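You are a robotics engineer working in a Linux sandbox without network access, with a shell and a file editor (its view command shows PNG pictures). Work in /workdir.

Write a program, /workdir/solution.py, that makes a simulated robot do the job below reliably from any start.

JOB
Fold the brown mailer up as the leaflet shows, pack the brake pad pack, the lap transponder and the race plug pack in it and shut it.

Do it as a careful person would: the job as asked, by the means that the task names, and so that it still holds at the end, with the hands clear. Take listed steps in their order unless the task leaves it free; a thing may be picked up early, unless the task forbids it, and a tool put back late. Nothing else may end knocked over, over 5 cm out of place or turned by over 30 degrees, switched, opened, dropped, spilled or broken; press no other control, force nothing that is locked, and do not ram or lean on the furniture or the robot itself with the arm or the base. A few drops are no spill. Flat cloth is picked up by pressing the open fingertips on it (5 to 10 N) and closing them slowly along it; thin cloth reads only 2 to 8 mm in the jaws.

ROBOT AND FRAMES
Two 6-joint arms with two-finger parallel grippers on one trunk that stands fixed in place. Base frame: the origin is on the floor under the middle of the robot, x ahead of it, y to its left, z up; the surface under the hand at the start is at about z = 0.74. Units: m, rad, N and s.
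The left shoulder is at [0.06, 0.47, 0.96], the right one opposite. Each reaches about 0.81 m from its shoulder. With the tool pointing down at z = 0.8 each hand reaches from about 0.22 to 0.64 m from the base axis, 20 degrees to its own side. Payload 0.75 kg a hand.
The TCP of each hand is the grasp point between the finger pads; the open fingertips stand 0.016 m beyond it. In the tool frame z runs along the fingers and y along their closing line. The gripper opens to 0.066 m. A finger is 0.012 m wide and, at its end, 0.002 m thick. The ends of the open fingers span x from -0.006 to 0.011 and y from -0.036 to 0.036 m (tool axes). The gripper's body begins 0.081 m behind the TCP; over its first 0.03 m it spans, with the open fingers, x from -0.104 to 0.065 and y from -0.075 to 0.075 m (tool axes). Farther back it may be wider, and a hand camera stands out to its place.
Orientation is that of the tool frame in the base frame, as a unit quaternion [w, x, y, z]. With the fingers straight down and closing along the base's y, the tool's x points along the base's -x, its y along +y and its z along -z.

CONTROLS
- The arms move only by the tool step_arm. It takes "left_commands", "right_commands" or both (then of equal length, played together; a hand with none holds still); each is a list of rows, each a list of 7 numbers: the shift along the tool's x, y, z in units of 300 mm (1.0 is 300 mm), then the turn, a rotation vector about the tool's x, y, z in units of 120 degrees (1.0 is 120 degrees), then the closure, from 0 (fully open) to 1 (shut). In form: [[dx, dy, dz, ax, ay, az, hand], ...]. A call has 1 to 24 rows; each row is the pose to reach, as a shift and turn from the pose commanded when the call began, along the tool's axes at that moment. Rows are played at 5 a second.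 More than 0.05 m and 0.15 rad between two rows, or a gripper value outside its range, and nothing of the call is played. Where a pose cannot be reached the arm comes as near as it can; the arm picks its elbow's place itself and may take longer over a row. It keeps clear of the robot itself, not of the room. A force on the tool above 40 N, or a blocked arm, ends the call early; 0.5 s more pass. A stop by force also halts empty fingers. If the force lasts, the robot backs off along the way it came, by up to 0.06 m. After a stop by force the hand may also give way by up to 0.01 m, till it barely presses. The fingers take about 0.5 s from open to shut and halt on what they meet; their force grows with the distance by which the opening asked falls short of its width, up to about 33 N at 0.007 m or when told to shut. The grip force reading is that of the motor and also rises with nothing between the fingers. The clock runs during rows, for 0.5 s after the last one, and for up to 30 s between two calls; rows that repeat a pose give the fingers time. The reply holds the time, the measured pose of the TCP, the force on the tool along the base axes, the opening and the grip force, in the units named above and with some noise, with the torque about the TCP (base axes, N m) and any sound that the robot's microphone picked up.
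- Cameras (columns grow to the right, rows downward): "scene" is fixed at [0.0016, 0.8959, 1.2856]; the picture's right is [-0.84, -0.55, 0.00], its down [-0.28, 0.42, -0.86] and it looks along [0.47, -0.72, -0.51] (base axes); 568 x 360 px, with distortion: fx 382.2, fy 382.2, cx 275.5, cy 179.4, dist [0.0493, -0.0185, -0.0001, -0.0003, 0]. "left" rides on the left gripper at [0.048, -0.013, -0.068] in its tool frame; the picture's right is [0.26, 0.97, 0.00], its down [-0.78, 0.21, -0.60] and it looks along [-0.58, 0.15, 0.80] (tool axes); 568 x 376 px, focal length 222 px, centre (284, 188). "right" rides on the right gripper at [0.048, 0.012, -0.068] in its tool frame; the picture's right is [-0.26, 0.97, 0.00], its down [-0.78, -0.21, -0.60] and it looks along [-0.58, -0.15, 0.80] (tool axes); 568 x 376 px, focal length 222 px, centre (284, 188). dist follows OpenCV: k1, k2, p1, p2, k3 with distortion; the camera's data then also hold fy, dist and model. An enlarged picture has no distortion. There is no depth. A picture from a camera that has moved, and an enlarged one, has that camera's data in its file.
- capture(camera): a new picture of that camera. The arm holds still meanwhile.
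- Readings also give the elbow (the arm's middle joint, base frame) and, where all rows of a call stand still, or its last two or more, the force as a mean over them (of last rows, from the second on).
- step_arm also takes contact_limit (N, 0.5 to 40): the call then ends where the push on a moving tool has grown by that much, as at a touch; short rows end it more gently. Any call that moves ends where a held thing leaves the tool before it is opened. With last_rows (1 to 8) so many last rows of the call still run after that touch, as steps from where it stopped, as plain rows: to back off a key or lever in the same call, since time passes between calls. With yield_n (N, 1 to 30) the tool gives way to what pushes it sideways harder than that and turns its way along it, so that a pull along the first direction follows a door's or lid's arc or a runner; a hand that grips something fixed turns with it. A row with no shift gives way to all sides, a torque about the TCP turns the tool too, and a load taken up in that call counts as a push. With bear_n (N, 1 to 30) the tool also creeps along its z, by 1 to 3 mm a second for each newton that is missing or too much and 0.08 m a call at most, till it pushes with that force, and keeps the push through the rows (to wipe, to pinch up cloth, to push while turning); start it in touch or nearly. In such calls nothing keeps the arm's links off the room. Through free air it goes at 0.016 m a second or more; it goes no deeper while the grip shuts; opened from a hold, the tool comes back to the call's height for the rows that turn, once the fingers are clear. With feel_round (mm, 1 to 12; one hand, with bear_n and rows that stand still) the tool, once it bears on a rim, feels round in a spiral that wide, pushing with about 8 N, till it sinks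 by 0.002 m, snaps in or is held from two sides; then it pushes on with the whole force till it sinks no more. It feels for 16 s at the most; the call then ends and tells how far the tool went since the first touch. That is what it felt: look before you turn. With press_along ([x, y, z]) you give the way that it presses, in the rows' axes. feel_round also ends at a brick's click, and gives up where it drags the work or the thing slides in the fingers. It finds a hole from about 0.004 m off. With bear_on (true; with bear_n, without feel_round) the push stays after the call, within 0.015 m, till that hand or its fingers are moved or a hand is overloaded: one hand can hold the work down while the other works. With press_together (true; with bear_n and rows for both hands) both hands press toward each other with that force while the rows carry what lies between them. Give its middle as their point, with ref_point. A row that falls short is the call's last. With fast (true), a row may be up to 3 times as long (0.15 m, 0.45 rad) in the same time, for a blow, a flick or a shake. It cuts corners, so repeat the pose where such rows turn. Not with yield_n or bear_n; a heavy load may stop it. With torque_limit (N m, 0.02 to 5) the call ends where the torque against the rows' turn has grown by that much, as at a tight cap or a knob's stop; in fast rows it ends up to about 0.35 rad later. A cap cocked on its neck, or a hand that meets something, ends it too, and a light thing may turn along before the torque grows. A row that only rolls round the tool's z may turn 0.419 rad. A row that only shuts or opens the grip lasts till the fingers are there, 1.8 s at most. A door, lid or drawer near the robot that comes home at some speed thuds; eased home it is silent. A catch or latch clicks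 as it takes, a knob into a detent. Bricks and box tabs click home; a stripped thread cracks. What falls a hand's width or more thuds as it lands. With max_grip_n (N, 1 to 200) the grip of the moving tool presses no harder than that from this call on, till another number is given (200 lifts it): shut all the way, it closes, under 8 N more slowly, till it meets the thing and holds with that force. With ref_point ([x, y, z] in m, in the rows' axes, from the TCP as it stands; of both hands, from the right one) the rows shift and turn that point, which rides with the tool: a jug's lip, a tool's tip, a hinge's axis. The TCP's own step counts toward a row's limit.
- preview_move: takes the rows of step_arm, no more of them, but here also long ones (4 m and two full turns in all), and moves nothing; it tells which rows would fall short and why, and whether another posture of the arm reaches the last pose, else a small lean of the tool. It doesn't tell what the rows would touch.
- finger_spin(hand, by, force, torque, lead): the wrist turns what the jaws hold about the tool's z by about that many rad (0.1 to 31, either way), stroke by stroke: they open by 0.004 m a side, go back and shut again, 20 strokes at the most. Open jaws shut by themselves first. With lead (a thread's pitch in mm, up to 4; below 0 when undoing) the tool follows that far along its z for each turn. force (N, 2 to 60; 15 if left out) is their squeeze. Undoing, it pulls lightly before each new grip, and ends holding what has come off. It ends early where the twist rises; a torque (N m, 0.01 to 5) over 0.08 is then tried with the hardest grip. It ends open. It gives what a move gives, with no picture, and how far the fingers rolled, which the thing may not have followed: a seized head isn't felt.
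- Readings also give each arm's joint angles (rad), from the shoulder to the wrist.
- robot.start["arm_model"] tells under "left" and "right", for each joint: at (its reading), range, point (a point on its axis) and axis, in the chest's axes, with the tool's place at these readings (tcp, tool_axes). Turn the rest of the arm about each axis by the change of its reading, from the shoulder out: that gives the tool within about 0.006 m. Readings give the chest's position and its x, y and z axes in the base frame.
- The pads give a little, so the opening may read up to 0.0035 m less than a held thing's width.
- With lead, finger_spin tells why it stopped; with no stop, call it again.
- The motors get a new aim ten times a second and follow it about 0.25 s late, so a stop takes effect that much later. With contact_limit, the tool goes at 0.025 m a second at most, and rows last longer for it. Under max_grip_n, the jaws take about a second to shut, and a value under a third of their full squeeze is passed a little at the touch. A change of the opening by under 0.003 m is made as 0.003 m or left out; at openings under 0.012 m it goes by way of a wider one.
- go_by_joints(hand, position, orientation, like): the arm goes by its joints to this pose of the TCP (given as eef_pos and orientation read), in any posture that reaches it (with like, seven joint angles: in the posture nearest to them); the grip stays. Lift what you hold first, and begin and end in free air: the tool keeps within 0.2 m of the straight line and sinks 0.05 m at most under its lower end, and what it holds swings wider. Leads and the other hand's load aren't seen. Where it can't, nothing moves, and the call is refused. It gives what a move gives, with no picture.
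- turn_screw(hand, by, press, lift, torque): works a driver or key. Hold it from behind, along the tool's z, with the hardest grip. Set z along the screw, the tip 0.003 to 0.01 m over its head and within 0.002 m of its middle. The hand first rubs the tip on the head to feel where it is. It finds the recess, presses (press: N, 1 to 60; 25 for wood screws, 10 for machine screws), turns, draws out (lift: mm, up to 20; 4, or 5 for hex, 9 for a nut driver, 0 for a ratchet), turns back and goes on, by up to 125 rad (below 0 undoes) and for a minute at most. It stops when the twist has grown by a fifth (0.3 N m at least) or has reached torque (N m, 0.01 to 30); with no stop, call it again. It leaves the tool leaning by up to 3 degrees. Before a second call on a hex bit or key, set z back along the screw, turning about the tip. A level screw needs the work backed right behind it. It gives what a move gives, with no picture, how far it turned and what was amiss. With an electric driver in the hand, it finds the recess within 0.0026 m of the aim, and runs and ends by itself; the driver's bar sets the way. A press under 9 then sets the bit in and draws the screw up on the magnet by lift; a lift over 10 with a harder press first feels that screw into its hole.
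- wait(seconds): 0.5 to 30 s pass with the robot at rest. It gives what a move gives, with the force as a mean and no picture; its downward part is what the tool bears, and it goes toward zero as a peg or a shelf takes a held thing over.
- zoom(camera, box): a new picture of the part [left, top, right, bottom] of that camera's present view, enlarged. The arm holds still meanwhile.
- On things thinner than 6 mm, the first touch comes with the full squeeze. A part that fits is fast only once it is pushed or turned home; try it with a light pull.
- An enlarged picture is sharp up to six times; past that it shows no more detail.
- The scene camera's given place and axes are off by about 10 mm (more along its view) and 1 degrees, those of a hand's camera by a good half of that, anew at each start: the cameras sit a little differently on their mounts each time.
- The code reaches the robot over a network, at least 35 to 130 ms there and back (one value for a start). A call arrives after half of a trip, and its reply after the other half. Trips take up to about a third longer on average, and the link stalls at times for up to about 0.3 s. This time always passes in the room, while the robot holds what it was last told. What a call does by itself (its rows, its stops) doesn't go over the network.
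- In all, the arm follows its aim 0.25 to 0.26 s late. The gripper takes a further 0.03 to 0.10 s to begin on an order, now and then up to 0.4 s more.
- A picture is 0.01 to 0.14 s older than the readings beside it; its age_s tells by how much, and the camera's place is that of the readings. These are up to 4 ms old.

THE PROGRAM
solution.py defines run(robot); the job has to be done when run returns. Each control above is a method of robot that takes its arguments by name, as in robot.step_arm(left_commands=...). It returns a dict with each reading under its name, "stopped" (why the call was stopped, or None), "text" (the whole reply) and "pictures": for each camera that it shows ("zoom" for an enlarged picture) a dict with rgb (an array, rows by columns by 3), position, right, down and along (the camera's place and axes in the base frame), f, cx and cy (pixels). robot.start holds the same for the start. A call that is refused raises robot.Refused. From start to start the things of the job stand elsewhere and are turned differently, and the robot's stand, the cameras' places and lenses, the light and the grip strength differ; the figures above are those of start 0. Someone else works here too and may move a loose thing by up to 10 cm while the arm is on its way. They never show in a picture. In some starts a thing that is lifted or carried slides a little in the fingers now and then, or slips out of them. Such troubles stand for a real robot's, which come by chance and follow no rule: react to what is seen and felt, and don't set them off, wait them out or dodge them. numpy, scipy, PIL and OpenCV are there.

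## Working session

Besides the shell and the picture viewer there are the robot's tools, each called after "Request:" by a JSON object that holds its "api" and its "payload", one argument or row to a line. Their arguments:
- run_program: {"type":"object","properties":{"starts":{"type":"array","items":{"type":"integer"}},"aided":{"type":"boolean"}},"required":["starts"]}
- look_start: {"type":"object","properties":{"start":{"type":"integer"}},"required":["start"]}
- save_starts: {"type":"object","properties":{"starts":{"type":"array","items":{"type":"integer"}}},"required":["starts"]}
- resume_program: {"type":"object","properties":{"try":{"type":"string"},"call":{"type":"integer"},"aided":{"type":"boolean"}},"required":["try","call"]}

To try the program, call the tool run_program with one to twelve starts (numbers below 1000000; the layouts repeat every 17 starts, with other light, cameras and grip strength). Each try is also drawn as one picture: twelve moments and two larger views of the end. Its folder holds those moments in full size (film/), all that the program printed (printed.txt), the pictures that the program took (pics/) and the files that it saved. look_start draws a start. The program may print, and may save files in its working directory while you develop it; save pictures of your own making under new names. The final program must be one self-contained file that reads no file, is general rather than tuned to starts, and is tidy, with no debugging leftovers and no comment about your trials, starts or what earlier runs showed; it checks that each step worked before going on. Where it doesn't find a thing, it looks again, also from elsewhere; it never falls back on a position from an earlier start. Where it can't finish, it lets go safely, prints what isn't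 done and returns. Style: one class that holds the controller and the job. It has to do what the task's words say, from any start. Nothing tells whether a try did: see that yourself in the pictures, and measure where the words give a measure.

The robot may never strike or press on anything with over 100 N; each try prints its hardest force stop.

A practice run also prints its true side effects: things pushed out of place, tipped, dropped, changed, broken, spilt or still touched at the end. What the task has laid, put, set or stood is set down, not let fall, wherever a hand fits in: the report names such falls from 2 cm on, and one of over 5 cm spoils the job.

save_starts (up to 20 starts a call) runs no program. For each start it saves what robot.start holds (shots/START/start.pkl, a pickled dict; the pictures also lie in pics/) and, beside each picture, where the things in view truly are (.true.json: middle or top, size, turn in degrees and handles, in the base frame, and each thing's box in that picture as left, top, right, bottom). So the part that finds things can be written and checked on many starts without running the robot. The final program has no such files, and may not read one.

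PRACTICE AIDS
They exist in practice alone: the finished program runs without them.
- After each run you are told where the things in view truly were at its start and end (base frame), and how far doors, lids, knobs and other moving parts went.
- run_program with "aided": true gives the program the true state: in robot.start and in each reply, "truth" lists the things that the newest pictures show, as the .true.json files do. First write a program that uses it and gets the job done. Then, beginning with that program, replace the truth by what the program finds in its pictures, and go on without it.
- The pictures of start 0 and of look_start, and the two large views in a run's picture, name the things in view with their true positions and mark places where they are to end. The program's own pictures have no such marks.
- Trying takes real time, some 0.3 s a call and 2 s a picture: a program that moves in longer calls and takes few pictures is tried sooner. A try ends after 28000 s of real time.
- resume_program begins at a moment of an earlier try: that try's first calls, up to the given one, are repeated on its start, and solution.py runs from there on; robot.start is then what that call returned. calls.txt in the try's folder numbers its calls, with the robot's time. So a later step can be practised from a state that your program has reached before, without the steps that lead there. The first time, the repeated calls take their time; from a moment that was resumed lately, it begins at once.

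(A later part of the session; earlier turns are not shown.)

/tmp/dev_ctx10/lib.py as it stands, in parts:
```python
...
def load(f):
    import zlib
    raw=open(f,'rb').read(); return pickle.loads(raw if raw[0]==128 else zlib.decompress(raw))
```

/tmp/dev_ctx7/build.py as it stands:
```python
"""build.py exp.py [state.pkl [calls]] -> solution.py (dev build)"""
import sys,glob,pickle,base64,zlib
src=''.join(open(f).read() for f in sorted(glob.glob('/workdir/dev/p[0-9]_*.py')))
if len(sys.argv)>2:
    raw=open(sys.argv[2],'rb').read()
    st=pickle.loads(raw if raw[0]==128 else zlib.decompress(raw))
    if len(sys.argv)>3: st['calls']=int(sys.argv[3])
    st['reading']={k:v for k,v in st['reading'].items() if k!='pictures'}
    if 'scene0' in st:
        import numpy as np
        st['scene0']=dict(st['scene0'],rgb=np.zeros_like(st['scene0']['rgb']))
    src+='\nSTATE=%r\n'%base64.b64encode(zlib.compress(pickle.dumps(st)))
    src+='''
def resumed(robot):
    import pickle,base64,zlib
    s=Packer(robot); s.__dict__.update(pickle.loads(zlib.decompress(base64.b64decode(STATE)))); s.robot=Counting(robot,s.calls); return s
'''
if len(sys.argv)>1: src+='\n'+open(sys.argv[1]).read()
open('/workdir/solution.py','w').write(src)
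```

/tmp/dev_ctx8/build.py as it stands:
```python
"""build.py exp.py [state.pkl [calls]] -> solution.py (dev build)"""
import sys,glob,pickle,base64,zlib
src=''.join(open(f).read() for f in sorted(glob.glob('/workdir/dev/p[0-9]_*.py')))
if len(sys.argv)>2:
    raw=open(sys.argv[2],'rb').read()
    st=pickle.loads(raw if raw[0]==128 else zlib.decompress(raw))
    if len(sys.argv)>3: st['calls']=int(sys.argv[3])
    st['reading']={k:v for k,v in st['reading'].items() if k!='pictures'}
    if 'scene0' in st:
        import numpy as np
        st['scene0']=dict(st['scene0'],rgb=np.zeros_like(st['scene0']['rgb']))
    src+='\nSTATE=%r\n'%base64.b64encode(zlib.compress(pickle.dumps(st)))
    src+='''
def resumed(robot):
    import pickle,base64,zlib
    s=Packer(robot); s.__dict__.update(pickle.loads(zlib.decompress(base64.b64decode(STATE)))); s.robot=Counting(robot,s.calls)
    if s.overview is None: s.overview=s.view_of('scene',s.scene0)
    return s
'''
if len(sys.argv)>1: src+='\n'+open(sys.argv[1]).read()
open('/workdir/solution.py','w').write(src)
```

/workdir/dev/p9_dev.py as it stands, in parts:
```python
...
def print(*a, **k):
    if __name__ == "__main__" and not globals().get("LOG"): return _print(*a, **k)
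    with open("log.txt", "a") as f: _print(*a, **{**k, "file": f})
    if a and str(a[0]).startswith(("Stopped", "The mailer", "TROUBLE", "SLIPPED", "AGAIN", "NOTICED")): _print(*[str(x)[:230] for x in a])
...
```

```bash
cd /workdir && cat dev/p4_moves.py dev/p9_dev.py dev/h3.py dev/f3.py; ls runs/068_start110 | head -50
```

```text
    # ---------------------------------------------------------------- moves on the mailer

    @staticmethod
    def until(done, step, *arguments, tries=3):
        """Repeats a step until it has worked."""
        for _ in range(tries):
            if not done():
                if _: print("AGAIN", step.__name__, *[a for a in arguments if isinstance(a, str)])
                step(*arguments)
        if not done():
            raise Stuck("the step '%s' did not work" % step.__name__.replace("_", " "))

    def spot(self, hand, u, v, w):
        """A place on the mailer with u counted towards this hand's side."""
        return self.at(SIDE[hand] * u, v, w)

    def towards(self, hand, u, v, w):
        return rz(self.place[2]) @ np.array([SIDE[hand] * u, v, w], float)

    def tool(self, hand, inward=0.0, back=0.0, spin=0.0):
        """Tool axes for fingers that slant inwards and towards the lid.

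        Without spin the jaws close along v and the camera is on the hand's own side; spin turns the camera
        from there towards the front.
        """
        side = SIDE[hand]
        inward, back, spin = np.radians([inward, back, spin])
        return rz(self.place[2]) @ rx(back) @ ry(side * inward) @ rz(-side * spin) @ np.diag([side, -side, -1.0])

    @staticmethod
    def toe(axes, gap, finger=None):
        """From the middle between the fingertips to the lowest tip: of both, or of the one that lies towards `finger`."""
        side = 0.0 if finger is None else np.sign(axes[:, 1] @ finger)
        across = side * gap / 2 if side else -np.clip(axes[2, 1] / 0.03, -1, 1) * (gap / 2 + 0.002)
        return axes @ [-0.005 * np.clip(axes[2, 0] / 0.1, -1, 1), across, 0]

    def on(self, hand, panel, point):
        """Where a point of the flat blank now is, with u counted towards this hand's side."""
        shift, axes = panel_frames(self.angles, self.base)[panel]
        return self.at(*(shift + axes @ (np.array(point, float) * [SIDE[hand], 1, 1])))

    def facing(self, hand, panel, vector):
        """A direction on the flat blank as it now lies on a panel."""
        return rz(self.place[2]) @ panel_frames(self.angles, self.base)[panel][1] @ (np.array(vector, float) * [SIDE[hand], 1, 1])

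    def swing(self, hand, panel, point, angles, axes, gap, finger, push, step):
        """Rows that keep a fingertip on a point of a panel while its creases fold to these angles."""
        before, rows = dict(self.angles), []
        count = int(np.ceil(max(abs(angles[name] - before[name]) for name in angles) / step))
        for s in np.arange(1, count + 1) / count:
            self.angles.update({name: before[name] + s * (angle - before[name]) for name, angle in angles.items()})
            rows.append((self.on(hand, panel, point) - self.toe(axes, gap, finger), axes, 1 - gap / FULL_OPEN,
                         self.facing(hand, panel, push)))
        return rows

    def against(self, hand, panel, point, axes, gap=0.0, finger=None):
        """The fingertips' place when a finger, or the shut pair, lies against a panel's outer face with its tip at `point`."""
        side = 0.0 if finger is None else np.sign(axes[:, 1] @ finger)
        s = np.linspace(0, 1, 80)[:, None]
        flanks = np.vstack([(1 - s) * [x0, sign * y0, 0] + s * [x1, sign * y1, -51] for x0, x1 in ((-5.5, -22), (4.5, 19))
                            for y0, y1 in ((0, 5), (2, 26)) for sign in ((side,) if side else (-1, 1))])
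        panel_axes = rz(self.place[2]) @ panel_frames(self.angles, self.base)[panel][1]
        flat = np.array([SIDE[hand] * point[0], point[1], 0]) + flanks @ axes.T @ panel_axes
        outline = cv2.convexHull(np.array(PANELS[panel][3], np.float32))
        over = [cv2.pointPolygonTest(outline, (p[0], p[1]), False) >= 0 for p in flat]
        return self.on(hand, panel, (*point, -flat[over, 2].max())) - axes[:, 1] * side * gap / 2

    def sweep(self, hand, panel, creases, stops, finger=None, step=5.0):
        """Rows that push a panel round creases. A stop is their angles, the tip's point, the tool's slants, gap and force."""
        creases = [creases] if isinstance(creases, str) else creases
        rows, stops = [], [np.hstack(stop).astype(float) for stop in stops]
        for first, last in zip(stops[:1] + stops, stops):
            change = np.split(last - first, [-7, -5, -2])
            count = int(np.ceil(max(abs(change[0]).sum() / step, np.linalg.norm(change[1]) / 10, np.linalg.norm(change[2]) / 6,
                                    abs(change[3][0]) / 0.008, 1)))
            for *angles, u, v, inward, back, spin, gap, force in np.linspace(first, last, count + 1)[1:]:
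                self.angles.update(zip(creases, angles))
                axes = self.tool(hand, inward, back, spin)
                rows.append((self.against(hand, panel, (u, v), axes, gap, finger), axes, 1 - gap / FULL_OPEN,
                             self.facing(hand, panel, (0, 0, force))))
                self.trace(rows[-1])
        return rows

    def hold(self, hand, place, axes, gap, *creases, force=HOLD, height=25):
        """Pins the card to the table with the fingertips, and looks whether they have come down at that place on it."""
        for _ in range(3):
            tip = self.spot(hand, *place) - self.toe(axes, gap)
            self.follow(hand, dict(tip=tip + UP * height / 1000, axes=axes, gap=gap), dict(tip=tip + UP * 0.006, speed=0.08),
                        dict(tip=tip, speed=0.03), *(dict(push=-UP * force * s) for s in (0.3, 0.6, 1, 1)))
            self.observe(*creases)
            if np.linalg.norm(self.spot(hand, *place) - self.toe(axes, gap) - self.tip(hand)[0]) < ASTRAY:
                return
            print("AGAIN hold")
            self.lift_off(hand, height)
        raise Stuck("the %s hand did not get hold of the mailer" % hand)

    def pins(self, hand):
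        return self.push[hand] is not None and np.linalg.norm(self.tip(hand)[0] - self.goal[hand][0]) < ASTRAY

    def lift_off(self, hand, height=25):
        self.follow(hand, dict(), dict(), dict(tip=self.goal[hand][0] + UP * height / 1000, speed=0.08))

    def braced(self, hand, rows, force=HOLD):
        """Runs the rows of one hand while the other pins the card and takes up their push."""
        other = OTHER[hand]
        pushes = [-UP * force - (0 if row[3] is None else row[3] * [0.9, 0.9, 0]) for row in rows]
        self.play(**{hand: rows, other: [(*self.goal[other], self.closure[other], push) for push in pushes]})

    def come(self, hand, row, *offsets, speed=0.06):
        """Approaches the pose of a row by way of these offsets from it."""
        tip, axes, closure, _ = row
        gap = FULL_OPEN * (1 - closure)
        stops = [dict(tip=tip + self.towards(hand, *offset) / 1000, axes=axes, gap=gap) for offset in offsets]
        self.follow(hand, *stops, dict(tip=tip, speed=speed))

    def raise_edge(self, hand, panel, edge, way, axes, crease, angle, rest, force):
        """Leans a fingertip against the cut edge of a flat panel and carries that edge up by friction."""
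        along, now = self.towards(hand, *way, 0), self.angles[crease]
        point = (*edge, -np.clip(self.local(self.on(hand, panel, (*edge, 0)))[2], 0, 4))
        touch = self.on(hand, panel, point) - self.toe(axes, FULL_OPEN, -along)
        clear, down = touch - along * 0.008, -6 * UP * (point[2] > -4)
        self.follow(hand, dict(tip=clear + UP * 0.025, axes=axes, gap=FULL_OPEN), dict(tip=clear + UP * 0.005, speed=0.07))
        self.settle(hand)
        self.follow(hand, dict(tip=clear, speed=0.025), dict(push=down), dict(tip=touch, speed=0.015, push=down))
        self.braced(hand, self.route(hand, [dict(push=along * force * s + down) for s in (0.25, 0.5, 0.75, 1, 1)]))
        shift, rows, push = (self.tip(hand)[0] - touch) * [1, 1, 0], [], np.r_[way, 0] * force
        for to, step in ((now + 0.6, 0.3), (now + 2, 0.7), (now + 5, 1.5), (angle, 2.5)):
            rows += self.swing(hand, panel, point, {crease: to}, axes, FULL_OPEN, -along, push, step)
        self.braced(hand, [(row[0] + shift, *row[1:]) for row in rows])
        self.wait(3)
        self.say("raised", cams=(hand,))
        rows = self.swing(hand, panel, point, {crease: rest}, axes, FULL_OPEN, -along, push, 4)
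        self.braced(hand, [(row[0] + shift, *row[1:3], row[3] * s) for row, s in zip(rows, np.linspace(0.8, 0, len(rows)))])
        self.move(hand, self.goal[hand][0] - self.facing(hand, panel, (*way, 0)) * 0.012, speed=0.04)

    def pinched(self, hand, panel, point, slant):
        """The row in which the fingers pinch a panel at a point, slanting in from its far outer side."""
        along = self.facing(hand, panel, (-np.sin(np.radians(slant)), -np.cos(np.radians(slant)), 0))
        across = self.facing(hand, panel, (0, 0, SIDE[hand]))
        return self.on(hand, panel, (*point, CARD / 2)), np.c_[np.cross(across, along), across, along], 1.0, None

    def take(self, grips):
        """Pinches panels; a grip is the arguments of `pinched`."""
        rows = {}
        for hand, grip in grips.items():
            tip, axes = self.pinched(hand, *grip)[:2]
            rows[hand] = self.route(hand, [dict(tip=tip - 0.052 * axes[:, 2], axes=axes, gap=0.04), dict(tip=tip, speed=0.08)]
                                    + [dict(gap=0)] * 4)
        self.play(squeeze=200, **rows)

    def bend(self, grips, angles):
        """Turns pinched panels until the creases have these angles."""
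        before, rows = dict(self.angles), {hand: [] for hand in grips}
        count = int(np.ceil(max(abs(angle - before[name]) for name, angle in angles.items()) / 5 + 0.01))
        for s in np.arange(1, count + 1) / count:
            self.angles.update({name: before[name] + s * (angle - before[name]) for name, angle in angles.items()})
            for hand, grip in grips.items():
                rows[hand].append(self.pinched(hand, *grip))
                self.trace(rows[hand][-1])
        self.play(**rows)

    def leave(self, *hands):
        """Opens pinching fingers and draws them back."""
        self.play(**{h: self.route(h, [dict(gap=0.04)] * 3 + [dict(tip=self.goal[h][0] - 0.055 * self.goal[h][1][:, 2])])
                     for h in hands})

    def hop(self, hand, place, slants):
        """Goes by the joints to a place beside the mailer; the spin may be more than half a turn away."""
        tip = self.spot(hand, *place)
        near = solve_joints(hand, tip, self.tool(hand, *slants[:2]), ELBOW_UP)
        if near[4] < 0:
            near = wrap(near + [0, 0, 0, np.pi, -2 * near[4], np.pi])
        near[5] += SIDE[hand] * np.radians(slants[2])
        self.jump(hand, tip, self.tool(hand, *slants), near)

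    def park(self, *hands):
        """Takes hands to their places beside the mailer, from where their cameras overlook it."""
        self.play(free=True, **{h: self.line(h, self.spot(h, *PARK[0]), self.tool(h, *PARK[1]), FULL_OPEN) for h in hands})
        for hand in self.adrift.intersection(hands):
            self.jump(hand, *self.goal[hand])
    # dev helpers
    def trouble(self, text):
        print("TROUBLE #%d" % self.robot.n, " | ".join(l for l in text.split("\n") if not l.startswith(("left_", "right_", "chest", "left joints", "right joints"))))
    def truth(self, reply=None):
        reply = self.seen if reply is None else reply
        return {t["name"].replace("brown mailer ", ""): t for t in reply.get("truth") or []}
    @staticmethod
    def ab(n):
        n = n.replace(" wall", "").replace("lid wing", "wing").replace(" flap", "")
        return "".join(w[0] for w in n.split()).upper() if " " in n else n
    def hands_text(self):
        return " ".join("%s %s/%s" % (h[0], self.local(self.tip(h)[0]).round(0), (self.local(self.tip(h)[0]) - self.local(self.goal[h][0])).round(1)) for h in HANDS if self.tip(h)[0][2] < .9 or np.linalg.norm(self.tip(h)[0] - self.goal[h][0]) > .005)
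    def say(self, label="", cams=("left",)):
        if not VERBOSE:
            self.dump(); print("[%s t=%.0f #%d]" % (label, self.reading["time"], self.robot.n), self.hands_text()); return {}
        d = {}; V = []
        for c in cams:
            V.append(self.look(c)); d.update(self.truth())
        s = " ".join("%s=%.1f" % (self.ab(n), t["now"]) for n, t in sorted(d.items()) if "now" in t and abs(t["now"] - self.__dict__.setdefault("told", {}).get(n, 0)) > .6 and not self.told.update({n: t["now"]}))
        m = d.get("brown mailer")
        if m: s += " | M %s %s t%s" % (self.local(np.array(m["centre"])).round(0), round(m["yaw"] - np.degrees(self.place[2]), 1), m["tilt"])
        self.dump()
        print("[%s t=%.0f #%d]" % (label, self.reading["time"], self.robot.n), s, "|", self.hands_text())
        return d
    def report(self, creases, views, x, q):
        d = {}
        for r in self.replies: d.update(self.truth(r))
        T = {self.ab(n): t["now"] for n, t in d.items() if "now" in t}; self.__dict__.setdefault("told", {}).update({n: t["now"] for n, t in d.items() if "now" in t})
        self.keep("obs:" + ",".join(creases), views, d)
        s = " ".join("%s=%.0f%s" % (self.ab(n), a, "(%.0f)" % T[self.ab(n)] if abs(T.get(self.ab(n), a) - a) > 2 else "") for n, a in zip(PANELS, x[3:])
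                     if n in creases or abs(a - self.angles[n]) > 3 or (abs(T.get(self.ab(n), a) - a) > 5 and n not in self.locked))
        m, c = d.get("brown mailer"), self.folded(x)
        e = np.r_[((c[0][0] + c[1][0] @ [0, 0, .0014])[:2] - m["centre"][:2] - self.gauge[:2]) * 1000, np.degrees(wrap(x[2] - self.gauge[2] - np.radians(m["yaw"])))] if m else np.zeros(3)
        print("[obs t=%.0f #%d] q%.2f moved %s%s" % (self.reading["time"], self.robot.n, q, ((x[:3] - self.place) * [1000, 1000, 57.3]).round(0), " ERR%s" % e.round(1) if abs(e).max() > 1.8 else ""), s, "|", self.hands_text())
        before = self.place, self.angles; self.place, self.angles = x[:3], dict(zip(PANELS, x[3:])); self.dump(); self.place, self.angles = before
    def packed(self, name, hand):
        self.keep("packed " + name, [self.look(hand)]); d = self.truth()
        print("    packed", *["%s %s %.0f t%s;" % (n[:5], self.local(np.array(d[n]["centre"]) + [*self.gauge[:2], 0]).round(0), d[n]["yaw"] - np.degrees(self.place[2]), d[n]["tilt"]) for n in THINGS if n in d and abs(d[n]["centre"][1]) < .15])
    def trace(self, row): pass
    def set_gauge(self):
        m = self.truth().get("brown mailer"); self.gauge = self.place - np.r_[m["centre"][:2], np.radians(m["yaw"])] if m else np.zeros(3)
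    def keep(self, label, views, truth=None):
        import pickle
        V = [{k: cv2.imencode(".jpg", np.clip(x, 0, 255).round().astype("u1"), [1, 97, cv2.IMWRITE_JPEG_SAMPLING_FACTOR, cv2.IMWRITE_JPEG_SAMPLING_FACTOR_444])[1] if k == "image" else x for k, x in v.items() if k not in ("hidden", "tone", "card", "region", "edges")} for v in views]
        pickle.dump(dict(label=label, views=V, truth=truth or self.truth(), place=self.place, angles=dict(self.angles), base=self.base, gauge=self.__dict__.get("gauge"), locked=set(self.locked),
                         hands={h: (*self.tip(h), self.reading[h + "_gripper_width"]) for h in HANDS}), open("o%03d.pkl" % self.robot.n, "wb"))
    def where(self, label, *hands):
        print("  ", label, "#%d" % self.robot.n, " ".join("%s %s/%s g%.1f F%s" % (h[0], self.local(self.tip(h)[0]).round(1), (self.local(self.tip(h)[0]) - self.local(self.goal[h][0])).round(1), self.reading[h + "_gripper_width"] * 1000, (np.array(self.reading[h + "_force"]) @ rz(self.place[2])).round(0)) for h in hands), *[k for k in self.reading if not k.startswith(("left", "right", "chest", "time", "stopped", "text", "pictures", "truth"))])
    def dump(self, name=None):
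        import pickle, zlib
        d = {k: v for k, v in self.__dict__.items() if k not in ("robot", "seen", "views", "replies", "send")}
        d["calls"] = self.robot.n; d["reading"] = {k: v for k, v in self.reading.items() if k != "pictures"}
        d["overview"] = dict(self.overview, image=np.zeros(self.overview["image"].shape, "u1"))
        open("s%d.pkl" % self.robot.n, "wb").write(zlib.compress(pickle.dumps(d)))

VERBOSE = False
_print = print
def print(*a, **k):
    if __name__ == "__main__" and not globals().get("LOG"): return _print(*a, **k)
    with open("log.txt", "a") as f: _print(*a, **{**k, "file": f})
    if a and str(a[0]).startswith(("Stopped", "The mailer", "TROUBLE", "SLIPPED", "AGAIN", "NOTICED")): _print(*[str(x)[:230] for x in a])
class Counting:
    def __init__(self, robot, n=0):
        self.r, self.n, self.start, self.Refused = robot, n, robot.start, robot.Refused
    def __getattr__(self, name):
        def call(**kw):
            self.n += 1
            return getattr(self.r, name)(**kw)
        return call
np.set_printoptions(precision=4, suppress=True, linewidth=200)
DROPS = {BRAKE: 36, TRANSPONDER: 88, PLUG: 25}
_send = Packer.send
def send(self, steps, squeeze=None):
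    if self.carried and self.carried[1] in DROPS and self.carried[0] in steps[0]:
        h, name = self.carried
        for k, st in enumerate(steps):
            p = self.local(st[h][0] + st[h][1] @ TIP + self.tip(h)[0] - self.aim[h][0] - self.aim[h][1] @ TIP)
            if abs(p[0]) < DROPS[name] + 10 and abs(p[1]) < 50:
                del DROPS[name]; print("DROP", name, p.round(0))
                _send(self, steps[:k + 1] + [{h: (*st[h][:2], c)} for c in (1, 1, 0, 0, 1, 1, 1, 1, 1, 1, 1)], squeeze)
                raise Slipped()
    return _send(self, steps, squeeze)
Packer.send = send
def run(robot):
    s = resumed(robot); s.first = 4; s.work()
def run(robot):
    Packer(Counting(robot)).work()
calls.txt
film
film.png
log.txt
o337.pkl
o352.pkl
o358.pkl
o369.pkl
o373.pkl
o378.pkl
o381.pkl
o386.pkl
o401.pkl
o406.pkl
o417.pkl
o421.pkl
o426.pkl
o429.pkl
o433.pkl
o448.pkl
o455.pkl
o463.pkl
o470.pkl
o476.pkl
o487.pkl
o491.pkl
o496.pkl
o499.pkl
o511.pkl
o521.pkl
o526.pkl
o536.pkl
o546.pkl
o556.pkl
o566.pkl
o573.pkl
o579.pkl
o589.pkl
pics
printed.txt
s381.pkl
s429.pkl
s499.pkl
s511.pkl
s515.pkl
s521.pkl
s526.pkl
s530.pkl
s536.pkl
s541.pkl
```

```bash
cd /workdir && cat > /tmp/q.py <<'E'
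import pickle,sys,numpy as np
np.set_printoptions(precision=1,suppress=True,linewidth=200)
def rz(a):
    c,s=np.cos(a),np.sin(a); return np.array([[c,-s,0],[s,c,0],[0,0,1.]])
for f in sys.argv[1:]:
    d=pickle.load(open(f,'rb')); T=d['truth']; m=T.get('brown mailer')
    print(f,d['label'],sorted(d['locked']))
    if m:
        R=rz(np.radians(m['yaw'])); 
        for n,t in T.items():
            if n in('brake pad pack','lap transponder','race plug pack'):
                print('   ',n,(np.array(t['centre'])-m['centre'])@R*1000,round(t['yaw']-m['yaw']),t['tilt'])
        print('   ',{n:round(t['now']) for n,t in T.items() if 'now' in t})
E
python3 /tmp/q.py runs/068_start110/o{381,499,521,546,556,566,579,589}.pkl; cat dev/p1_arm.py
```

```text
runs/068_start110/o381.pkl obs: ['right back ear', 'right front ear', 'right inner', 'right outer', 'right top']
    brake pad pack [-40.   1.  10.] 269 0
    lap transponder [303. 229.   8.] -61 0
    race plug pack [346.  45.  10.] 213 0
    {'left lid wing': 0, 'right lid wing': 0, 'left wall top': 81, 'right wall top': 81, 'left outer wall': 90, 'left inner wall': 98, 'right outer wall': 90, 'right inner wall': 98, 'tuck flap': 0, 'lid': 5, 'front wall': 89}
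runs/068_start110/o499.pkl obs: ['right back ear', 'right front ear', 'right inner', 'right outer', 'right top']
    brake pad pack [-39.   2.  10.] 269 0
    lap transponder [57. -2. 11.] 269 180
    race plug pack [10. -2. 14.] 89 90
    {'left lid wing': 0, 'right lid wing': 0, 'left wall top': 81, 'right wall top': 82, 'left outer wall': 90, 'left inner wall': 98, 'right outer wall': 90, 'right inner wall': 97, 'left back ear': 90, 'tuck flap': 0, 'lid': 4, 'front wall': 89}
runs/068_start110/o521.pkl obs:left wing,right wing,lid ['right back ear', 'right front ear', 'right inner', 'right outer', 'right top']
    brake pad pack [-40.   -0.3  10. ] -90 0
    lap transponder [54.9 -4.  11. ] 268 180
    race plug pack [ 8.9 -3.2 14. ] 90 90
    {'right lid wing': 92, 'left lid wing': 91, 'right wall top': 82, 'left wall top': 81, 'left front ear': 90, 'right outer wall': 90, 'left outer wall': 90, 'right inner wall': 97, 'left inner wall': 98, 'left back ear': 90, 'tuck flap': 0, 'lid': 5, 'front wall': 89}
runs/068_start110/o546.pkl obs:lid,tuck ['right back ear', 'right front ear', 'right inner', 'right outer', 'right top']
    brake pad pack [-39.    0.4  10. ] -91 0
    lap transponder [55.9 -5.  11. ] 268 180
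    race plug pack [ 8.9 -3.3 14. ] 89 90
    {'left wall top': 81, 'left lid wing': 91, 'left outer wall': 90, 'left inner wall': 98, 'left back ear': 90, 'tuck flap': 56, 'lid': 34, 'front wall': 90, 'right lid wing': 92, 'back wall': 91, 'right wall top': 82, 'right inner wall': 97}
runs/068_start110/o556.pkl obs:lid,tuck ['right back ear', 'right front ear', 'right inner', 'right outer', 'right top']
    brake pad pack [-39.    0.4  10. ] -91 0
    lap transponder [55.9 -3.  11. ] -92 180
    race plug pack [ 8.9 -3.3 14. ] 89 90
    {'left wall top': 81, 'left lid wing': 91, 'left outer wall': 90, 'left inner wall': 98, 'left back ear': 90, 'lid': 79, 'tuck flap': 98, 'front wall': 90, 'back wall': 89, 'right wall top': 82, 'right lid wing': 92, 'right inner wall': 97, 'right outer wall': 90}
runs/068_start110/o566.pkl obs:lid,tuck ['right back ear', 'right front ear', 'right inner', 'right outer', 'right top']
    lap transponder [55.5 -4.6 11. ] 268 180
    race plug pack [ 8.9 -3.1 14. ] 89 90
    brake pad pack [-40.  -0.  10.] 269 0
    {'left wall top': 81, 'left outer wall': 90, 'left lid wing': 91, 'left inner wall': 98, 'tuck flap': 100, 'front wall': 90, 'lid': 77, 'back wall': 91, 'right wall top': 82, 'right lid wing': 92, 'right inner wall': 97, 'right outer wall': 90}
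runs/068_start110/o579.pkl obs:lid,tuck ['right back ear', 'right front ear', 'right inner', 'right outer', 'right top']
    brake pad pack [-40.    0.7  10. ] 269 0
    lap transponder [55.2 -4.6 11. ] 268 180
    race plug pack [ 8.9 -3.2 14. ] 89 90
    {'left wall top': 81, 'left lid wing': 91, 'left outer wall': 90, 'left inner wall': 98, 'lid': 77, 'tuck flap': 100, 'front wall': 90, 'back wall': 91, 'right wall top': 82, 'right lid wing': 92, 'right outer wall': 90}
runs/068_start110/o589.pkl obs:lid,tuck ['right back ear', 'right front ear', 'right inner', 'right outer', 'right top']
    brake pad pack [-40.7  -0.2  10. ] 270 0
    lap transponder [54.9 -4.2 11. ] 269 180
    race plug pack [ 8.  -2.9 14. ] 90 90
    {'left wall top': 81, 'left lid wing': 91, 'left outer wall': 90, 'left inner wall': 98, 'lid': 77, 'tuck flap': 100, 'front wall': 90, 'back wall': 91, 'right wall top': 82, 'right lid wing': 92, 'right outer wall': 90}
    # ---------------------------------------------------------------- the arms

    def joints(self, hand):
        """The joint angles as read, sharpened with the finer reading of the TCP."""
        q = np.array(self.reading[hand + "_joint angles"])[[0, 1, 3, 4, 5, 6]] * JOINT_SIGN[hand]
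        tcp, _, points, hinges = chain(hand, q)
        jacobian = np.cross(hinges, tcp - points).T
        miss = np.array(self.reading[hand + "_eef_pos"]) - tcp
        return q + jacobian.T @ np.linalg.solve(jacobian @ jacobian.T + 0.02 * np.eye(3), miss)

    def true_tool(self, hand, q, error=None, torque=None):
        """Where the TCP and the tool axes really are when the joints read q."""
        e = self.error[hand] if error is None else error
        bent = q + e[:6]
        bent[[1, 2, 4]] += e[15:18] * (weight_torque(hand, q) if torque is None else torque)[[1, 2, 4]]
        tcp, axes = chain(hand, bent)[:2]
        return tcp + e[6:9], axes

    def tip(self, hand):
        """The place between the fingertips and the tool axes, as they really are."""
        tcp, axes = self.true_tool(hand, self.joints(hand))
        return tcp + axes @ TIP, axes

    def likely_aim(self, hand):
        """The pose that must be commanded for the sagging arm to stand where it does."""
        q = self.joints(hand)
        return chain(hand, q - self.servo[hand][6:] * weight_torque(hand, q))[:2]

    def joints_for(self, hand, tip, axes, near):
        """The joint readings that put the fingertips at this pose, or None where they cannot."""
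        e = self.error[hand]
        q = solve_joints(hand, tip - axes @ TIP - e[6:9], axes, near + e[:6])
        if q is None:
            return None
        q = q - e[:6]
        q[[1, 2, 4]] -= e[15:18] * weight_torque(hand, q)[[1, 2, 4]]
        if np.any((q < JOINT_LOW) | (q > JOINT_HIGH)):
            return None
        return np.r_[q[:5], np.clip(q[5], -ROLL_STOP, ROLL_STOP)]

    def line(self, hand, tip=None, axes=None, gap=None, speed=0.14, push=None, start=None):
        """Rows (tip, axes, closure, push) along a straight line from the last goal or from `start`."""
        p0, r0, c0 = start[:3] if start else (*self.goal[hand], self.closure[hand])
        tip, axes = p0 if tip is None else np.asarray(tip, float), r0 if axes is None else axes
        closure = c0 if gap is None else float(np.clip(1 - gap / FULL_OPEN, 0, 1))
        swing = turn_vector(r0.T @ axes)
        count = int(np.ceil(max(np.linalg.norm(tip - p0) / (speed * 0.2), np.linalg.norm(swing) / 0.11, 1)))
        return [(p0 + (tip - p0) * s, r0 @ turn(swing * s), closure, push) for s in np.arange(1, count + 1) / count]

    def route(self, hand, stops):
        """Rows through several stops, each a dict of the arguments of `line`."""
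        rows = []
        for stop in stops:
            rows += self.line(hand, start=rows[-1] if rows else None, **stop)
        return rows

    def commands(self, hand, rows):
        """The poses to command so that the soft joints follow these rows in spite of friction and sag."""
        band, sag = self.servo[hand][:6], self.servo[hand][6:]
        q, out = self.joints(hand), []
        rest, lead = self.bearing[hand] or (q, np.zeros(6))
        for tip, axes, closure, push in rows:
            q = self.joints_for(hand, tip, axes, q)
            if q is None:
                raise Stuck("the %s arm cannot reach %s" % (hand, np.round(tip, 3)))
            moving = np.abs(q - rest) > 0.0006
            lead = np.where(moving, np.sign(q - rest), lead)
            rest = np.where(moving, q, rest)
            torque = weight_torque(hand, q)
            aim = q + lead * band - sag * torque
            if push is not None:
                tcp, _, points, hinges = chain(hand, q)
                aim += np.cross(hinges, tcp + axes @ TIP - points) @ push / STIFFNESS
            out.append((*off_platform(*chain(hand, aim)[:2]), closure, q, lead, torque))
        self.bearing[hand] = None if rows[-1][3] is None else (rest, lead)
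        return out

    def play(self, free=False, squeeze=None, **paths):
        """Runs the rows of one hand or both. With `free` nothing is touched, and the servo model learns."""
        count = max(len(rows) for rows in paths.values())
        paths = {h: rows + rows[-1:] * (count - len(rows)) for h, rows in paths.items()}
        for _ in range(4):
            plans = {h: self.commands(h, rows) for h, rows in paths.items()}
            steps, origins = self.steps(plans)
            for h, rows in paths.items():
                self.goal[h], self.closure[h], self.push[h] = rows[-1][:2], *rows[-1][2:]
            size = int(np.ceil(len(steps) / np.ceil(len(steps) / 24)))
            for first in range(0, len(steps), size):
                halt = self.send(steps[first:first + size], squeeze)
                if halt:
                    break
            else:
                for h in plans:
                    if free and h not in self.adrift:
                        self.learn_servo(h, plans[h])
                self.mind_load()
                return
            paths = self.after_halt({h: rows[origins[max(first + halt - 3, 0)]:] for h, rows in paths.items()})
        raise Stuck("a move was stopped again and again")

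    def steps(self, plans):
        """Planned poses cut into steps that are short enough for the robot, and the row that each step belongs to."""
        steps, origins, before = [], [], {h: self.aim[h] for h in plans}
        for k, poses in enumerate(zip(*plans.values())):
            now = dict(zip(plans, poses))
            swings = {h: turn_vector(before[h][1].T @ now[h][1]) for h in plans}
            parts = int(np.ceil(max(max(np.linalg.norm(now[h][0] - before[h][0]) / 0.046,
                                        np.linalg.norm(swings[h]) / 0.14, 1) for h in plans)))
            steps += [{h: (before[h][0] + (now[h][0] - before[h][0]) * s, before[h][1] @ turn(swings[h] * s), now[h][2])
                       for h in plans} for s in np.arange(1, parts + 1) / parts]
            origins += [k] * parts
            before = now
        return steps, origins

    def send(self, steps, squeeze=None):
        """Plays steps in one call; returns the number of the step at which it was stopped, or 0."""
        calls = {} if squeeze is None else {"max_grip_n": float(squeeze)}
        for h in steps[0]:
            tcp, axes = self.aim[h]
            calls[h + "_commands"] = [
                [*map(float, axes.T @ (s[h][0] - tcp) / 0.3), *map(float, turn_vector(axes.T @ s[h][1]) / np.radians(120)),
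                 float(s[h][2])] for s in steps]
            self.aim[h] = steps[-1][h][:2]
        self.note(self.robot.step_arm(**calls))
        stopped, short = self.reading["stopped"], "out of reach" in self.reading["text"]
        if not (stopped or short):
            return 0
        self.trouble(self.reading["text"])
        for h in HANDS:
            if h in steps[0] or h + " hand" in (stopped or ""):
                self.aim[h] = self.likely_aim(h)
                self.adrift.add(h)
        if short:
            raise Stuck("an arm fell short of its pose")
        row = re.search(r"row (\d+)", stopped + self.reading["text"])
        return min(int(row[1]), len(steps)) if row else len(steps)

    def after_halt(self, paths):
        """The rows with which to go on after a stop. A hand that pressed too hard starts again with less force."""
        stopped = self.reading["stopped"] + self.reading["text"]
        lost = "left the tool" in stopped
        self.mind_load()
        count = len(next(iter(paths.values())))
        paths = {h: paths.get(h) or [(*self.goal[h], self.closure[h], self.push[h])] * count for h in HANDS}
        for h in HANDS:
            tip, axes, closure, push = paths[h][0]
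            if "(%s hand)" % h in stopped and not lost:
                if push is None or np.linalg.norm(push) < 10:
                    raise Stuck("the %s hand ran into something" % h)
                paths[h] = [(*row[:3], None if row[3] is None else 0.85 * row[3]) for row in paths[h]]
            if h in self.adrift:
                self.jump(h, *self.tip(h))
            paths[h] = [(tip, axes, closure, None if push is None else s * push) for s in (0, 0.25, 0.5, 0.75)] + paths[h]
        return paths

    def note(self, reply):
        self.reading = reply
        self.sounds += str(reply.get("heard", "")).replace(",", " ").split()

    def wait(self, seconds):
        self.note(self.robot.wait(seconds=seconds))

    def learn_servo(self, hand, plan):
        """Fits each joint's dead band and sag to where free moves have come to rest."""
        q, lead, torque = plan[-1][3:]
        aim = solve_joints(hand, *self.aim[hand], q)
        if aim is None or len(plan) < 3:
            return
        steady = (lead * (q - plan[max(len(plan) - 5, 0)][3]) > 0.012) & (abs(q[4]) > 0.25)
        self.servo_log[hand].append((self.joints(hand) - aim, lead, torque, steady))
        miss, lead, torque, steady = (np.array(column) for column in zip(*self.servo_log[hand]))
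        for j, noise in ((0, 0.002), (1, 0.0015), (2, 0.002), (4, 0.0035)):
            rows = np.c_[-lead[:, j], torque[:, j]][steady[:, j]] / noise
            prior = np.diag([1 / (0.25 * DEAD_BAND[j]), 1 / (0.3 * SAG[j] + 1e-9)])
            wanted = np.r_[miss[steady[:, j], j] / noise, prior @ [DEAD_BAND[j], SAG[j]]]
            self.servo[hand][[j, 6 + j]] = np.linalg.lstsq(np.vstack([rows, prior]), wanted, rcond=None)[0]

    def move(self, hand, tip=None, axes=None, gap=None, speed=0.14, push=None, free=False):
        self.play(free=free, **{hand: self.line(hand, tip, axes, gap, speed, push)})

    def follow(self, hand, *stops, **options):
        self.play(**options, **{hand: self.route(hand, stops)})

    def settle(self, hand, within=0.0008, tries=3):
        """Works the fingertips onto their goal in free air."""
        tip, axes = self.goal[hand]
        for _ in range(tries):
            if np.linalg.norm(self.tip(hand)[0] - tip) < within:
                break
            self.play(**{hand: [(tip, axes, self.closure[hand], None)] * 2})

    def grip(self, hand, gap, squeeze=None, rows=3):
        closure = float(np.clip(1 - gap / FULL_OPEN, 0, 1))
        self.closure[hand] = closure
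        self.send([{hand: (*self.aim[hand], closure)}] * rows, squeeze)

    def jump(self, hand, tip, axes, near=None):
        """Goes to a pose by the joints, after which the commanded pose is known exactly."""
        q = self.joints_for(hand, np.asarray(tip, float), axes, self.joints(hand) if near is None else near)
        if q is None:
            raise Stuck("the %s arm cannot reach %s" % (hand, np.round(tip, 3)))
        tcp, aimed = chain(hand, q - self.servo[hand][6:] * weight_torque(hand, q))[:2]
        x, y, z, w = map(float, Rotation.from_matrix(aimed).as_quat())
        self.note(self.robot.go_by_joints(hand=hand, position=list(map(float, tcp)), orientation=[w, x, y, z],
                                          like=list(map(float, np.insert(q * JOINT_SIGN[hand], 2, 0)))))
        self.aim[hand], self.goal[hand], self.bearing[hand] = (tcp, aimed), (np.asarray(tip, float), axes), None
        self.push[hand] = None
        self.adrift.discard(hand)
        if self.reading["stopped"]:
            self.trouble(self.reading["text"])
            self.aim[hand], self.goal[hand] = self.likely_aim(hand), self.tip(hand)
            self.adrift.add(hand)
        self.mind_load()
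        if self.reading["stopped"] and "left the tool" not in self.reading["text"]:
            raise Stuck("the %s hand ran into something" % hand)

    def mind_load(self):
        if self.carried and ("left the tool" in self.reading["text"] or not self.holds(*self.carried)):
            raise Slipped()
```

View /workdir/runs/068_start110/film.png

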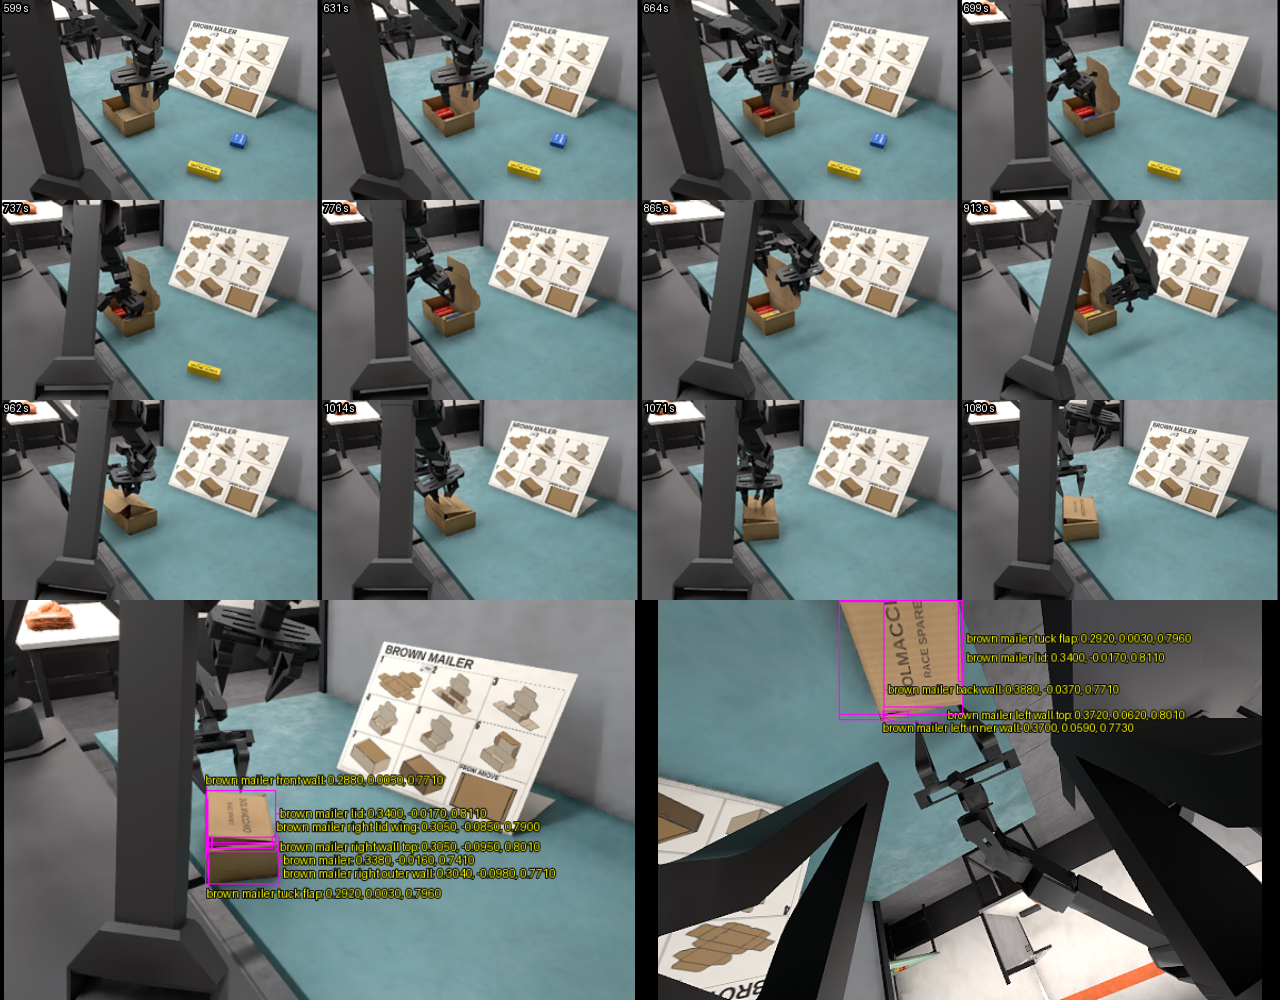

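```bash
cd /workdir && tail -5 runs/068_start110/calls.txt | cut -c1-400; cat runs/068_start110/printed.txt | tail -5; for d in data/06[3-6]_*; do echo $d $(grep -A1 "wings over" $d/log.txt | grep obs | grep -o "[LR]W=[0-9()]*" | tr '\n' ' ') $(grep "packed" $d/log.txt | grep race | tail -1); done
```

```text
587 1073.5 s capture
588 1073.5 s capture
589 1073.6 s zoom
590 1077.2 s step_arm
591 1079.8 s step_arm
SLIPPED lap transponder 392 [ 80. -13.  98.]
SLIPPED race plug pack 439 [28. -9. 97.]
AGAIN tuck_in right
AGAIN tuck_in right
Stopped: the step 'tuck in' did not work. Not done: shutting the lid.
data/063_102
data/063_103 LW=90 RW=89 packed brake [-44. 4. 11.] -90 t0; lap t [44. 10. 12.] -86 t0; race [ 2. -0. 14.] -89 t0;
data/063_104 LW=94(91) RW=94(91) packed brake [-42. 5. 11.] 90 t0; lap t [44. 5. 12.] 92 t0; race [ 2. 4. 14.] -90 t0;
data/063_105 LW=88 RW=92 packed brake [-41. 5. 11.] 269 t0; lap t [47. 4. 12.] 93 t0; race [ 4. 4. 14.] 90 t0;
data/063_106 LW=92 RW=87 packed brake [-44. 5. 11.] 269 t0; lap t [46. 5. 12.] 91 t0; race [ 3. 1. 14.] 90 t0;
data/063_109 LW=90 RW=93(90) packed brake [-45. 4. 11.] -90 t0; lap t [43. 4. 12.] 91 t0; race [ 1. 4. 14.] -89 t0;
data/063_110
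data/063_111 LW=91 RW=92(88) packed brake [-44. 8. 11.] 266 t0; lap t [45. 5. 12.] 91 t0; race [ 2. -1. 14.] -91 t0;
data/063_112 LW=89 RW=91 packed brake [-42. 6. 11.] 89 t0; lap t [47. 8. 12.] -89 t0; race [ 4. 1. 14.] 89 t0;
data/063_115 LW=94 RW=89 packed brake [-42. 9. 11.] 89 t0; lap t [47. 4. 12.] 89 t0; race [ 3. 1. 14.] -90 t0;
data/063_117
data/063_118 LW=90 RW=90 packed brake [-42. 4. 11.] 91 t0; lap t [47. 4. 12.] -88 t0; race [ 3. 1. 14.] 270 t0;
data/065_102 LW=93 RW=92 packed brake [-43. 7. 11.] 88 t0; lap t [43. 3. 12.] 92 t0; race [ 1. 1. 14.] 90 t0;
data/065_107 LW=85 RW=94(91) packed brake [-42. 5. 11.] 90 t0; lap t [45. 5. 12.] 272 t0; race [ 3. -2. 14.] 90 t0;
data/065_108 LW=92 RW=91 packed brake [-43. 6. 11.] 90 t0; lap t [46. 9. 12.] 91 t0; race [ 5. 5. 14.] -90 t0;
data/065_110 LW=92 RW=91 packed brake [-44. 4. 11.] 269 t0; lap t [45. 3. 12.] -87 t0; race [ 2. -5. 14.] 90 t0;
data/065_113 LW=93(90) RW=92 packed brake [-42. 3. 11.] -90 t0; lap t [46. 5. 12.] -86 t0; race [ 3. 1. 14.] 90 t0;
data/065_114 LW=89 RW=87 packed brake [-43. 1. 11.] 90 t0; lap t [46. 5. 12.] 93 t0; race [ 3. 5. 14.] -90 t0;
data/065_116 LW=91 RW=92(90) packed brake [-43. 4. 11.] 88 t0; lap t [46. 8. 12.] 92 t0; race [ 3. -1. 14.] 89 t0;
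data/065_117 LW=93 RW=92 packed brake [-45. 8. 11.] 89 t0; lap t [47. 5. 12.] -87 t0; race [ 3. 4. 14.] 91 t0;
```

```bash
cd /workdir && for d in data/06[35]_*; do echo $d $(grep "packed" $d/log.txt | sed -e 's/packed//' -e 's/\[ *\(-\?[0-9]*\)\.[^]]*\] *\(-\?[0-9]*\) t[0-9]*/\1(\2)/g' | tr '\n' '|'); done; grep -h "wings over" -A1 runs/066*/log.txt; diff /tmp/dev_ctx10/p6_fold.py dev/p6_fold.py | grep -n "last ="
```

```text
data/063_102
data/063_103 brake -39(-89);| brake -39(-89); lap t 39(-90);| brake -44(-90); lap t 44(-86); race 2(-89);|The mailer is folded, and shut.|
data/063_104 brake -37(90);| brake -37(91); lap t 42(90);| brake -42(90); lap t 44(92); race 2(-90);|The mailer is folded, and shut.|
data/063_105 brake -39(-91);| brake -39(270); lap t 43(91);| brake -41(269); lap t 47(93); race 4(90);|The mailer is folded, and shut.|
data/063_106 brake -38(-89);| brake -38(-89); lap t 43(89);| brake -44(269); lap t 46(91); race 3(90);|The mailer is folded, and shut.|
data/063_109 brake -39(-92);| brake -40(-90); lap t 40(90);| brake -45(-90); lap t 43(91); race 1(-89);|The mailer is folded, and shut.|
data/063_110 brake -38(-91);|
data/063_111 brake -36(268);| brake -37(268); lap t 43(88);| brake -44(266); lap t 45(91); race 2(-91);|The mailer is folded, and shut.|
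data/063_112 brake -38(89);| brake -39(90); lap t 43(269);| brake -42(89); lap t 47(-89); race 4(89);|The mailer is folded, and shut.|
data/063_115 brake -35(90);| brake -35(91); lap t 42(91);| brake -42(89); lap t 47(89); race 3(-90);|The mailer is folded, and shut.|
data/063_117
data/063_118 brake -38(91);| brake -38(92); lap t 43(-90);| brake -42(91); lap t 47(-88); race 3(270);|The mailer is folded, and shut.|
data/065_102 brake -38(88);| brake -39(89); lap t 41(91);| brake -43(88); lap t 43(92); race 1(90);|The mailer is folded, and shut.|
data/065_107 brake -37(88);| brake -41(89); lap t 44(270);| brake -42(90); lap t 45(272); race 3(90);|
data/065_108 brake -38(90);| brake -39(91); lap t 40(91);| brake -43(90); lap t 46(91); race 5(-90);|The mailer is folded, and shut.|
data/065_110 brake -39(269);| brake -42(270); lap t 42(-90);| brake -44(269); lap t 45(-87); race 2(90);|The mailer is folded, and shut.|
data/065_113 brake -41(-90);| brake -42(-90); lap t 41(-89);| brake -42(-90); lap t 46(-86); race 3(90);|The mailer is folded, and shut.|
data/065_114 brake -38(89);| brake -39(90); lap t 43(90);| brake -43(90); lap t 46(93); race 3(-90);|The mailer is folded, and shut.|
data/065_116 brake -38(89);| brake -39(89); lap t 41(88);| brake -43(88); lap t 46(92); race 3(89);|The mailer is folded, and shut.|
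data/065_117 brake -37(91);| brake -38(91); lap t 42(-89);| brake -45(89); lap t 47(-87); race 3(91);|The mailer is folded, and shut.|
[wings over t=844 #468] l [-47.  42. 121.]/[-2.7  7.   1.4] r [ 48.  41. 120.]/[1.9 7.7 0.7]
[obs t=852 #474] q0.96 moved [-4.  2.  1.] lid=10 LW=96 RW=95 | 
147:>             last = 160 + (np.clip(92 - self.angles[wing], -4, 7) if self.angles[wing] > 70 else 0)
```

```bash
cd /workdir && ls runs/068_start110/film runs/068_start110 | tail -32; cat dev/build.py | head -40
```

```text
s499.pkl
s511.pkl
s515.pkl
s521.pkl
s526.pkl
s530.pkl
s536.pkl
s541.pkl
s546.pkl
s549.pkl
s556.pkl
s559.pkl
s566.pkl
s573.pkl
s579.pkl
s582.pkl
s589.pkl
solution.py

runs/068_start110/film:
00_599s.png
01_631s.png
02_664s.png
03_699s.png
04_737s.png
05_776s.png
06_865s.png
07_913s.png
08_962s.png
09_1014s.png
10_1071s.png
11_1080s.png
"""build.py exp.py [state.pkl ...] -> solution.py (dev build)"""
import sys,glob,base64
src=''.join(open(f).read() for f in sorted(glob.glob('/workdir/dev/p[0-9]_*.py')))
if len(sys.argv)>2:
    src+='\nSTATES=%r\n'%[base64.b64encode(open(f,'rb').read()) for f in sys.argv[2:]]
    src+='''
def resumed(robot):
    import pickle,base64,zlib
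    S=[pickle.loads(zlib.decompress(base64.b64decode(x))) for x in STATES]
    st=min(S,key=lambda d:sum(np.abs(np.subtract(d['reading'][k],robot.start[k])).sum() for k in ('left_joint angles','right_joint angles'))+abs(d['reading']['time']-robot.start.get('time',0))/100) if len(S)>1 else S[0]
    s=Packer.__new__(Packer); s.__dict__.update(dict(sizes=dict(THINGS),fallen=set()),**st); s.robot=Counting(robot,s.calls)
    return s
'''
if len(sys.argv)>1: src+='\n'+open(sys.argv[1]).read()
open('/workdir/solution.py','w').write(src)
```

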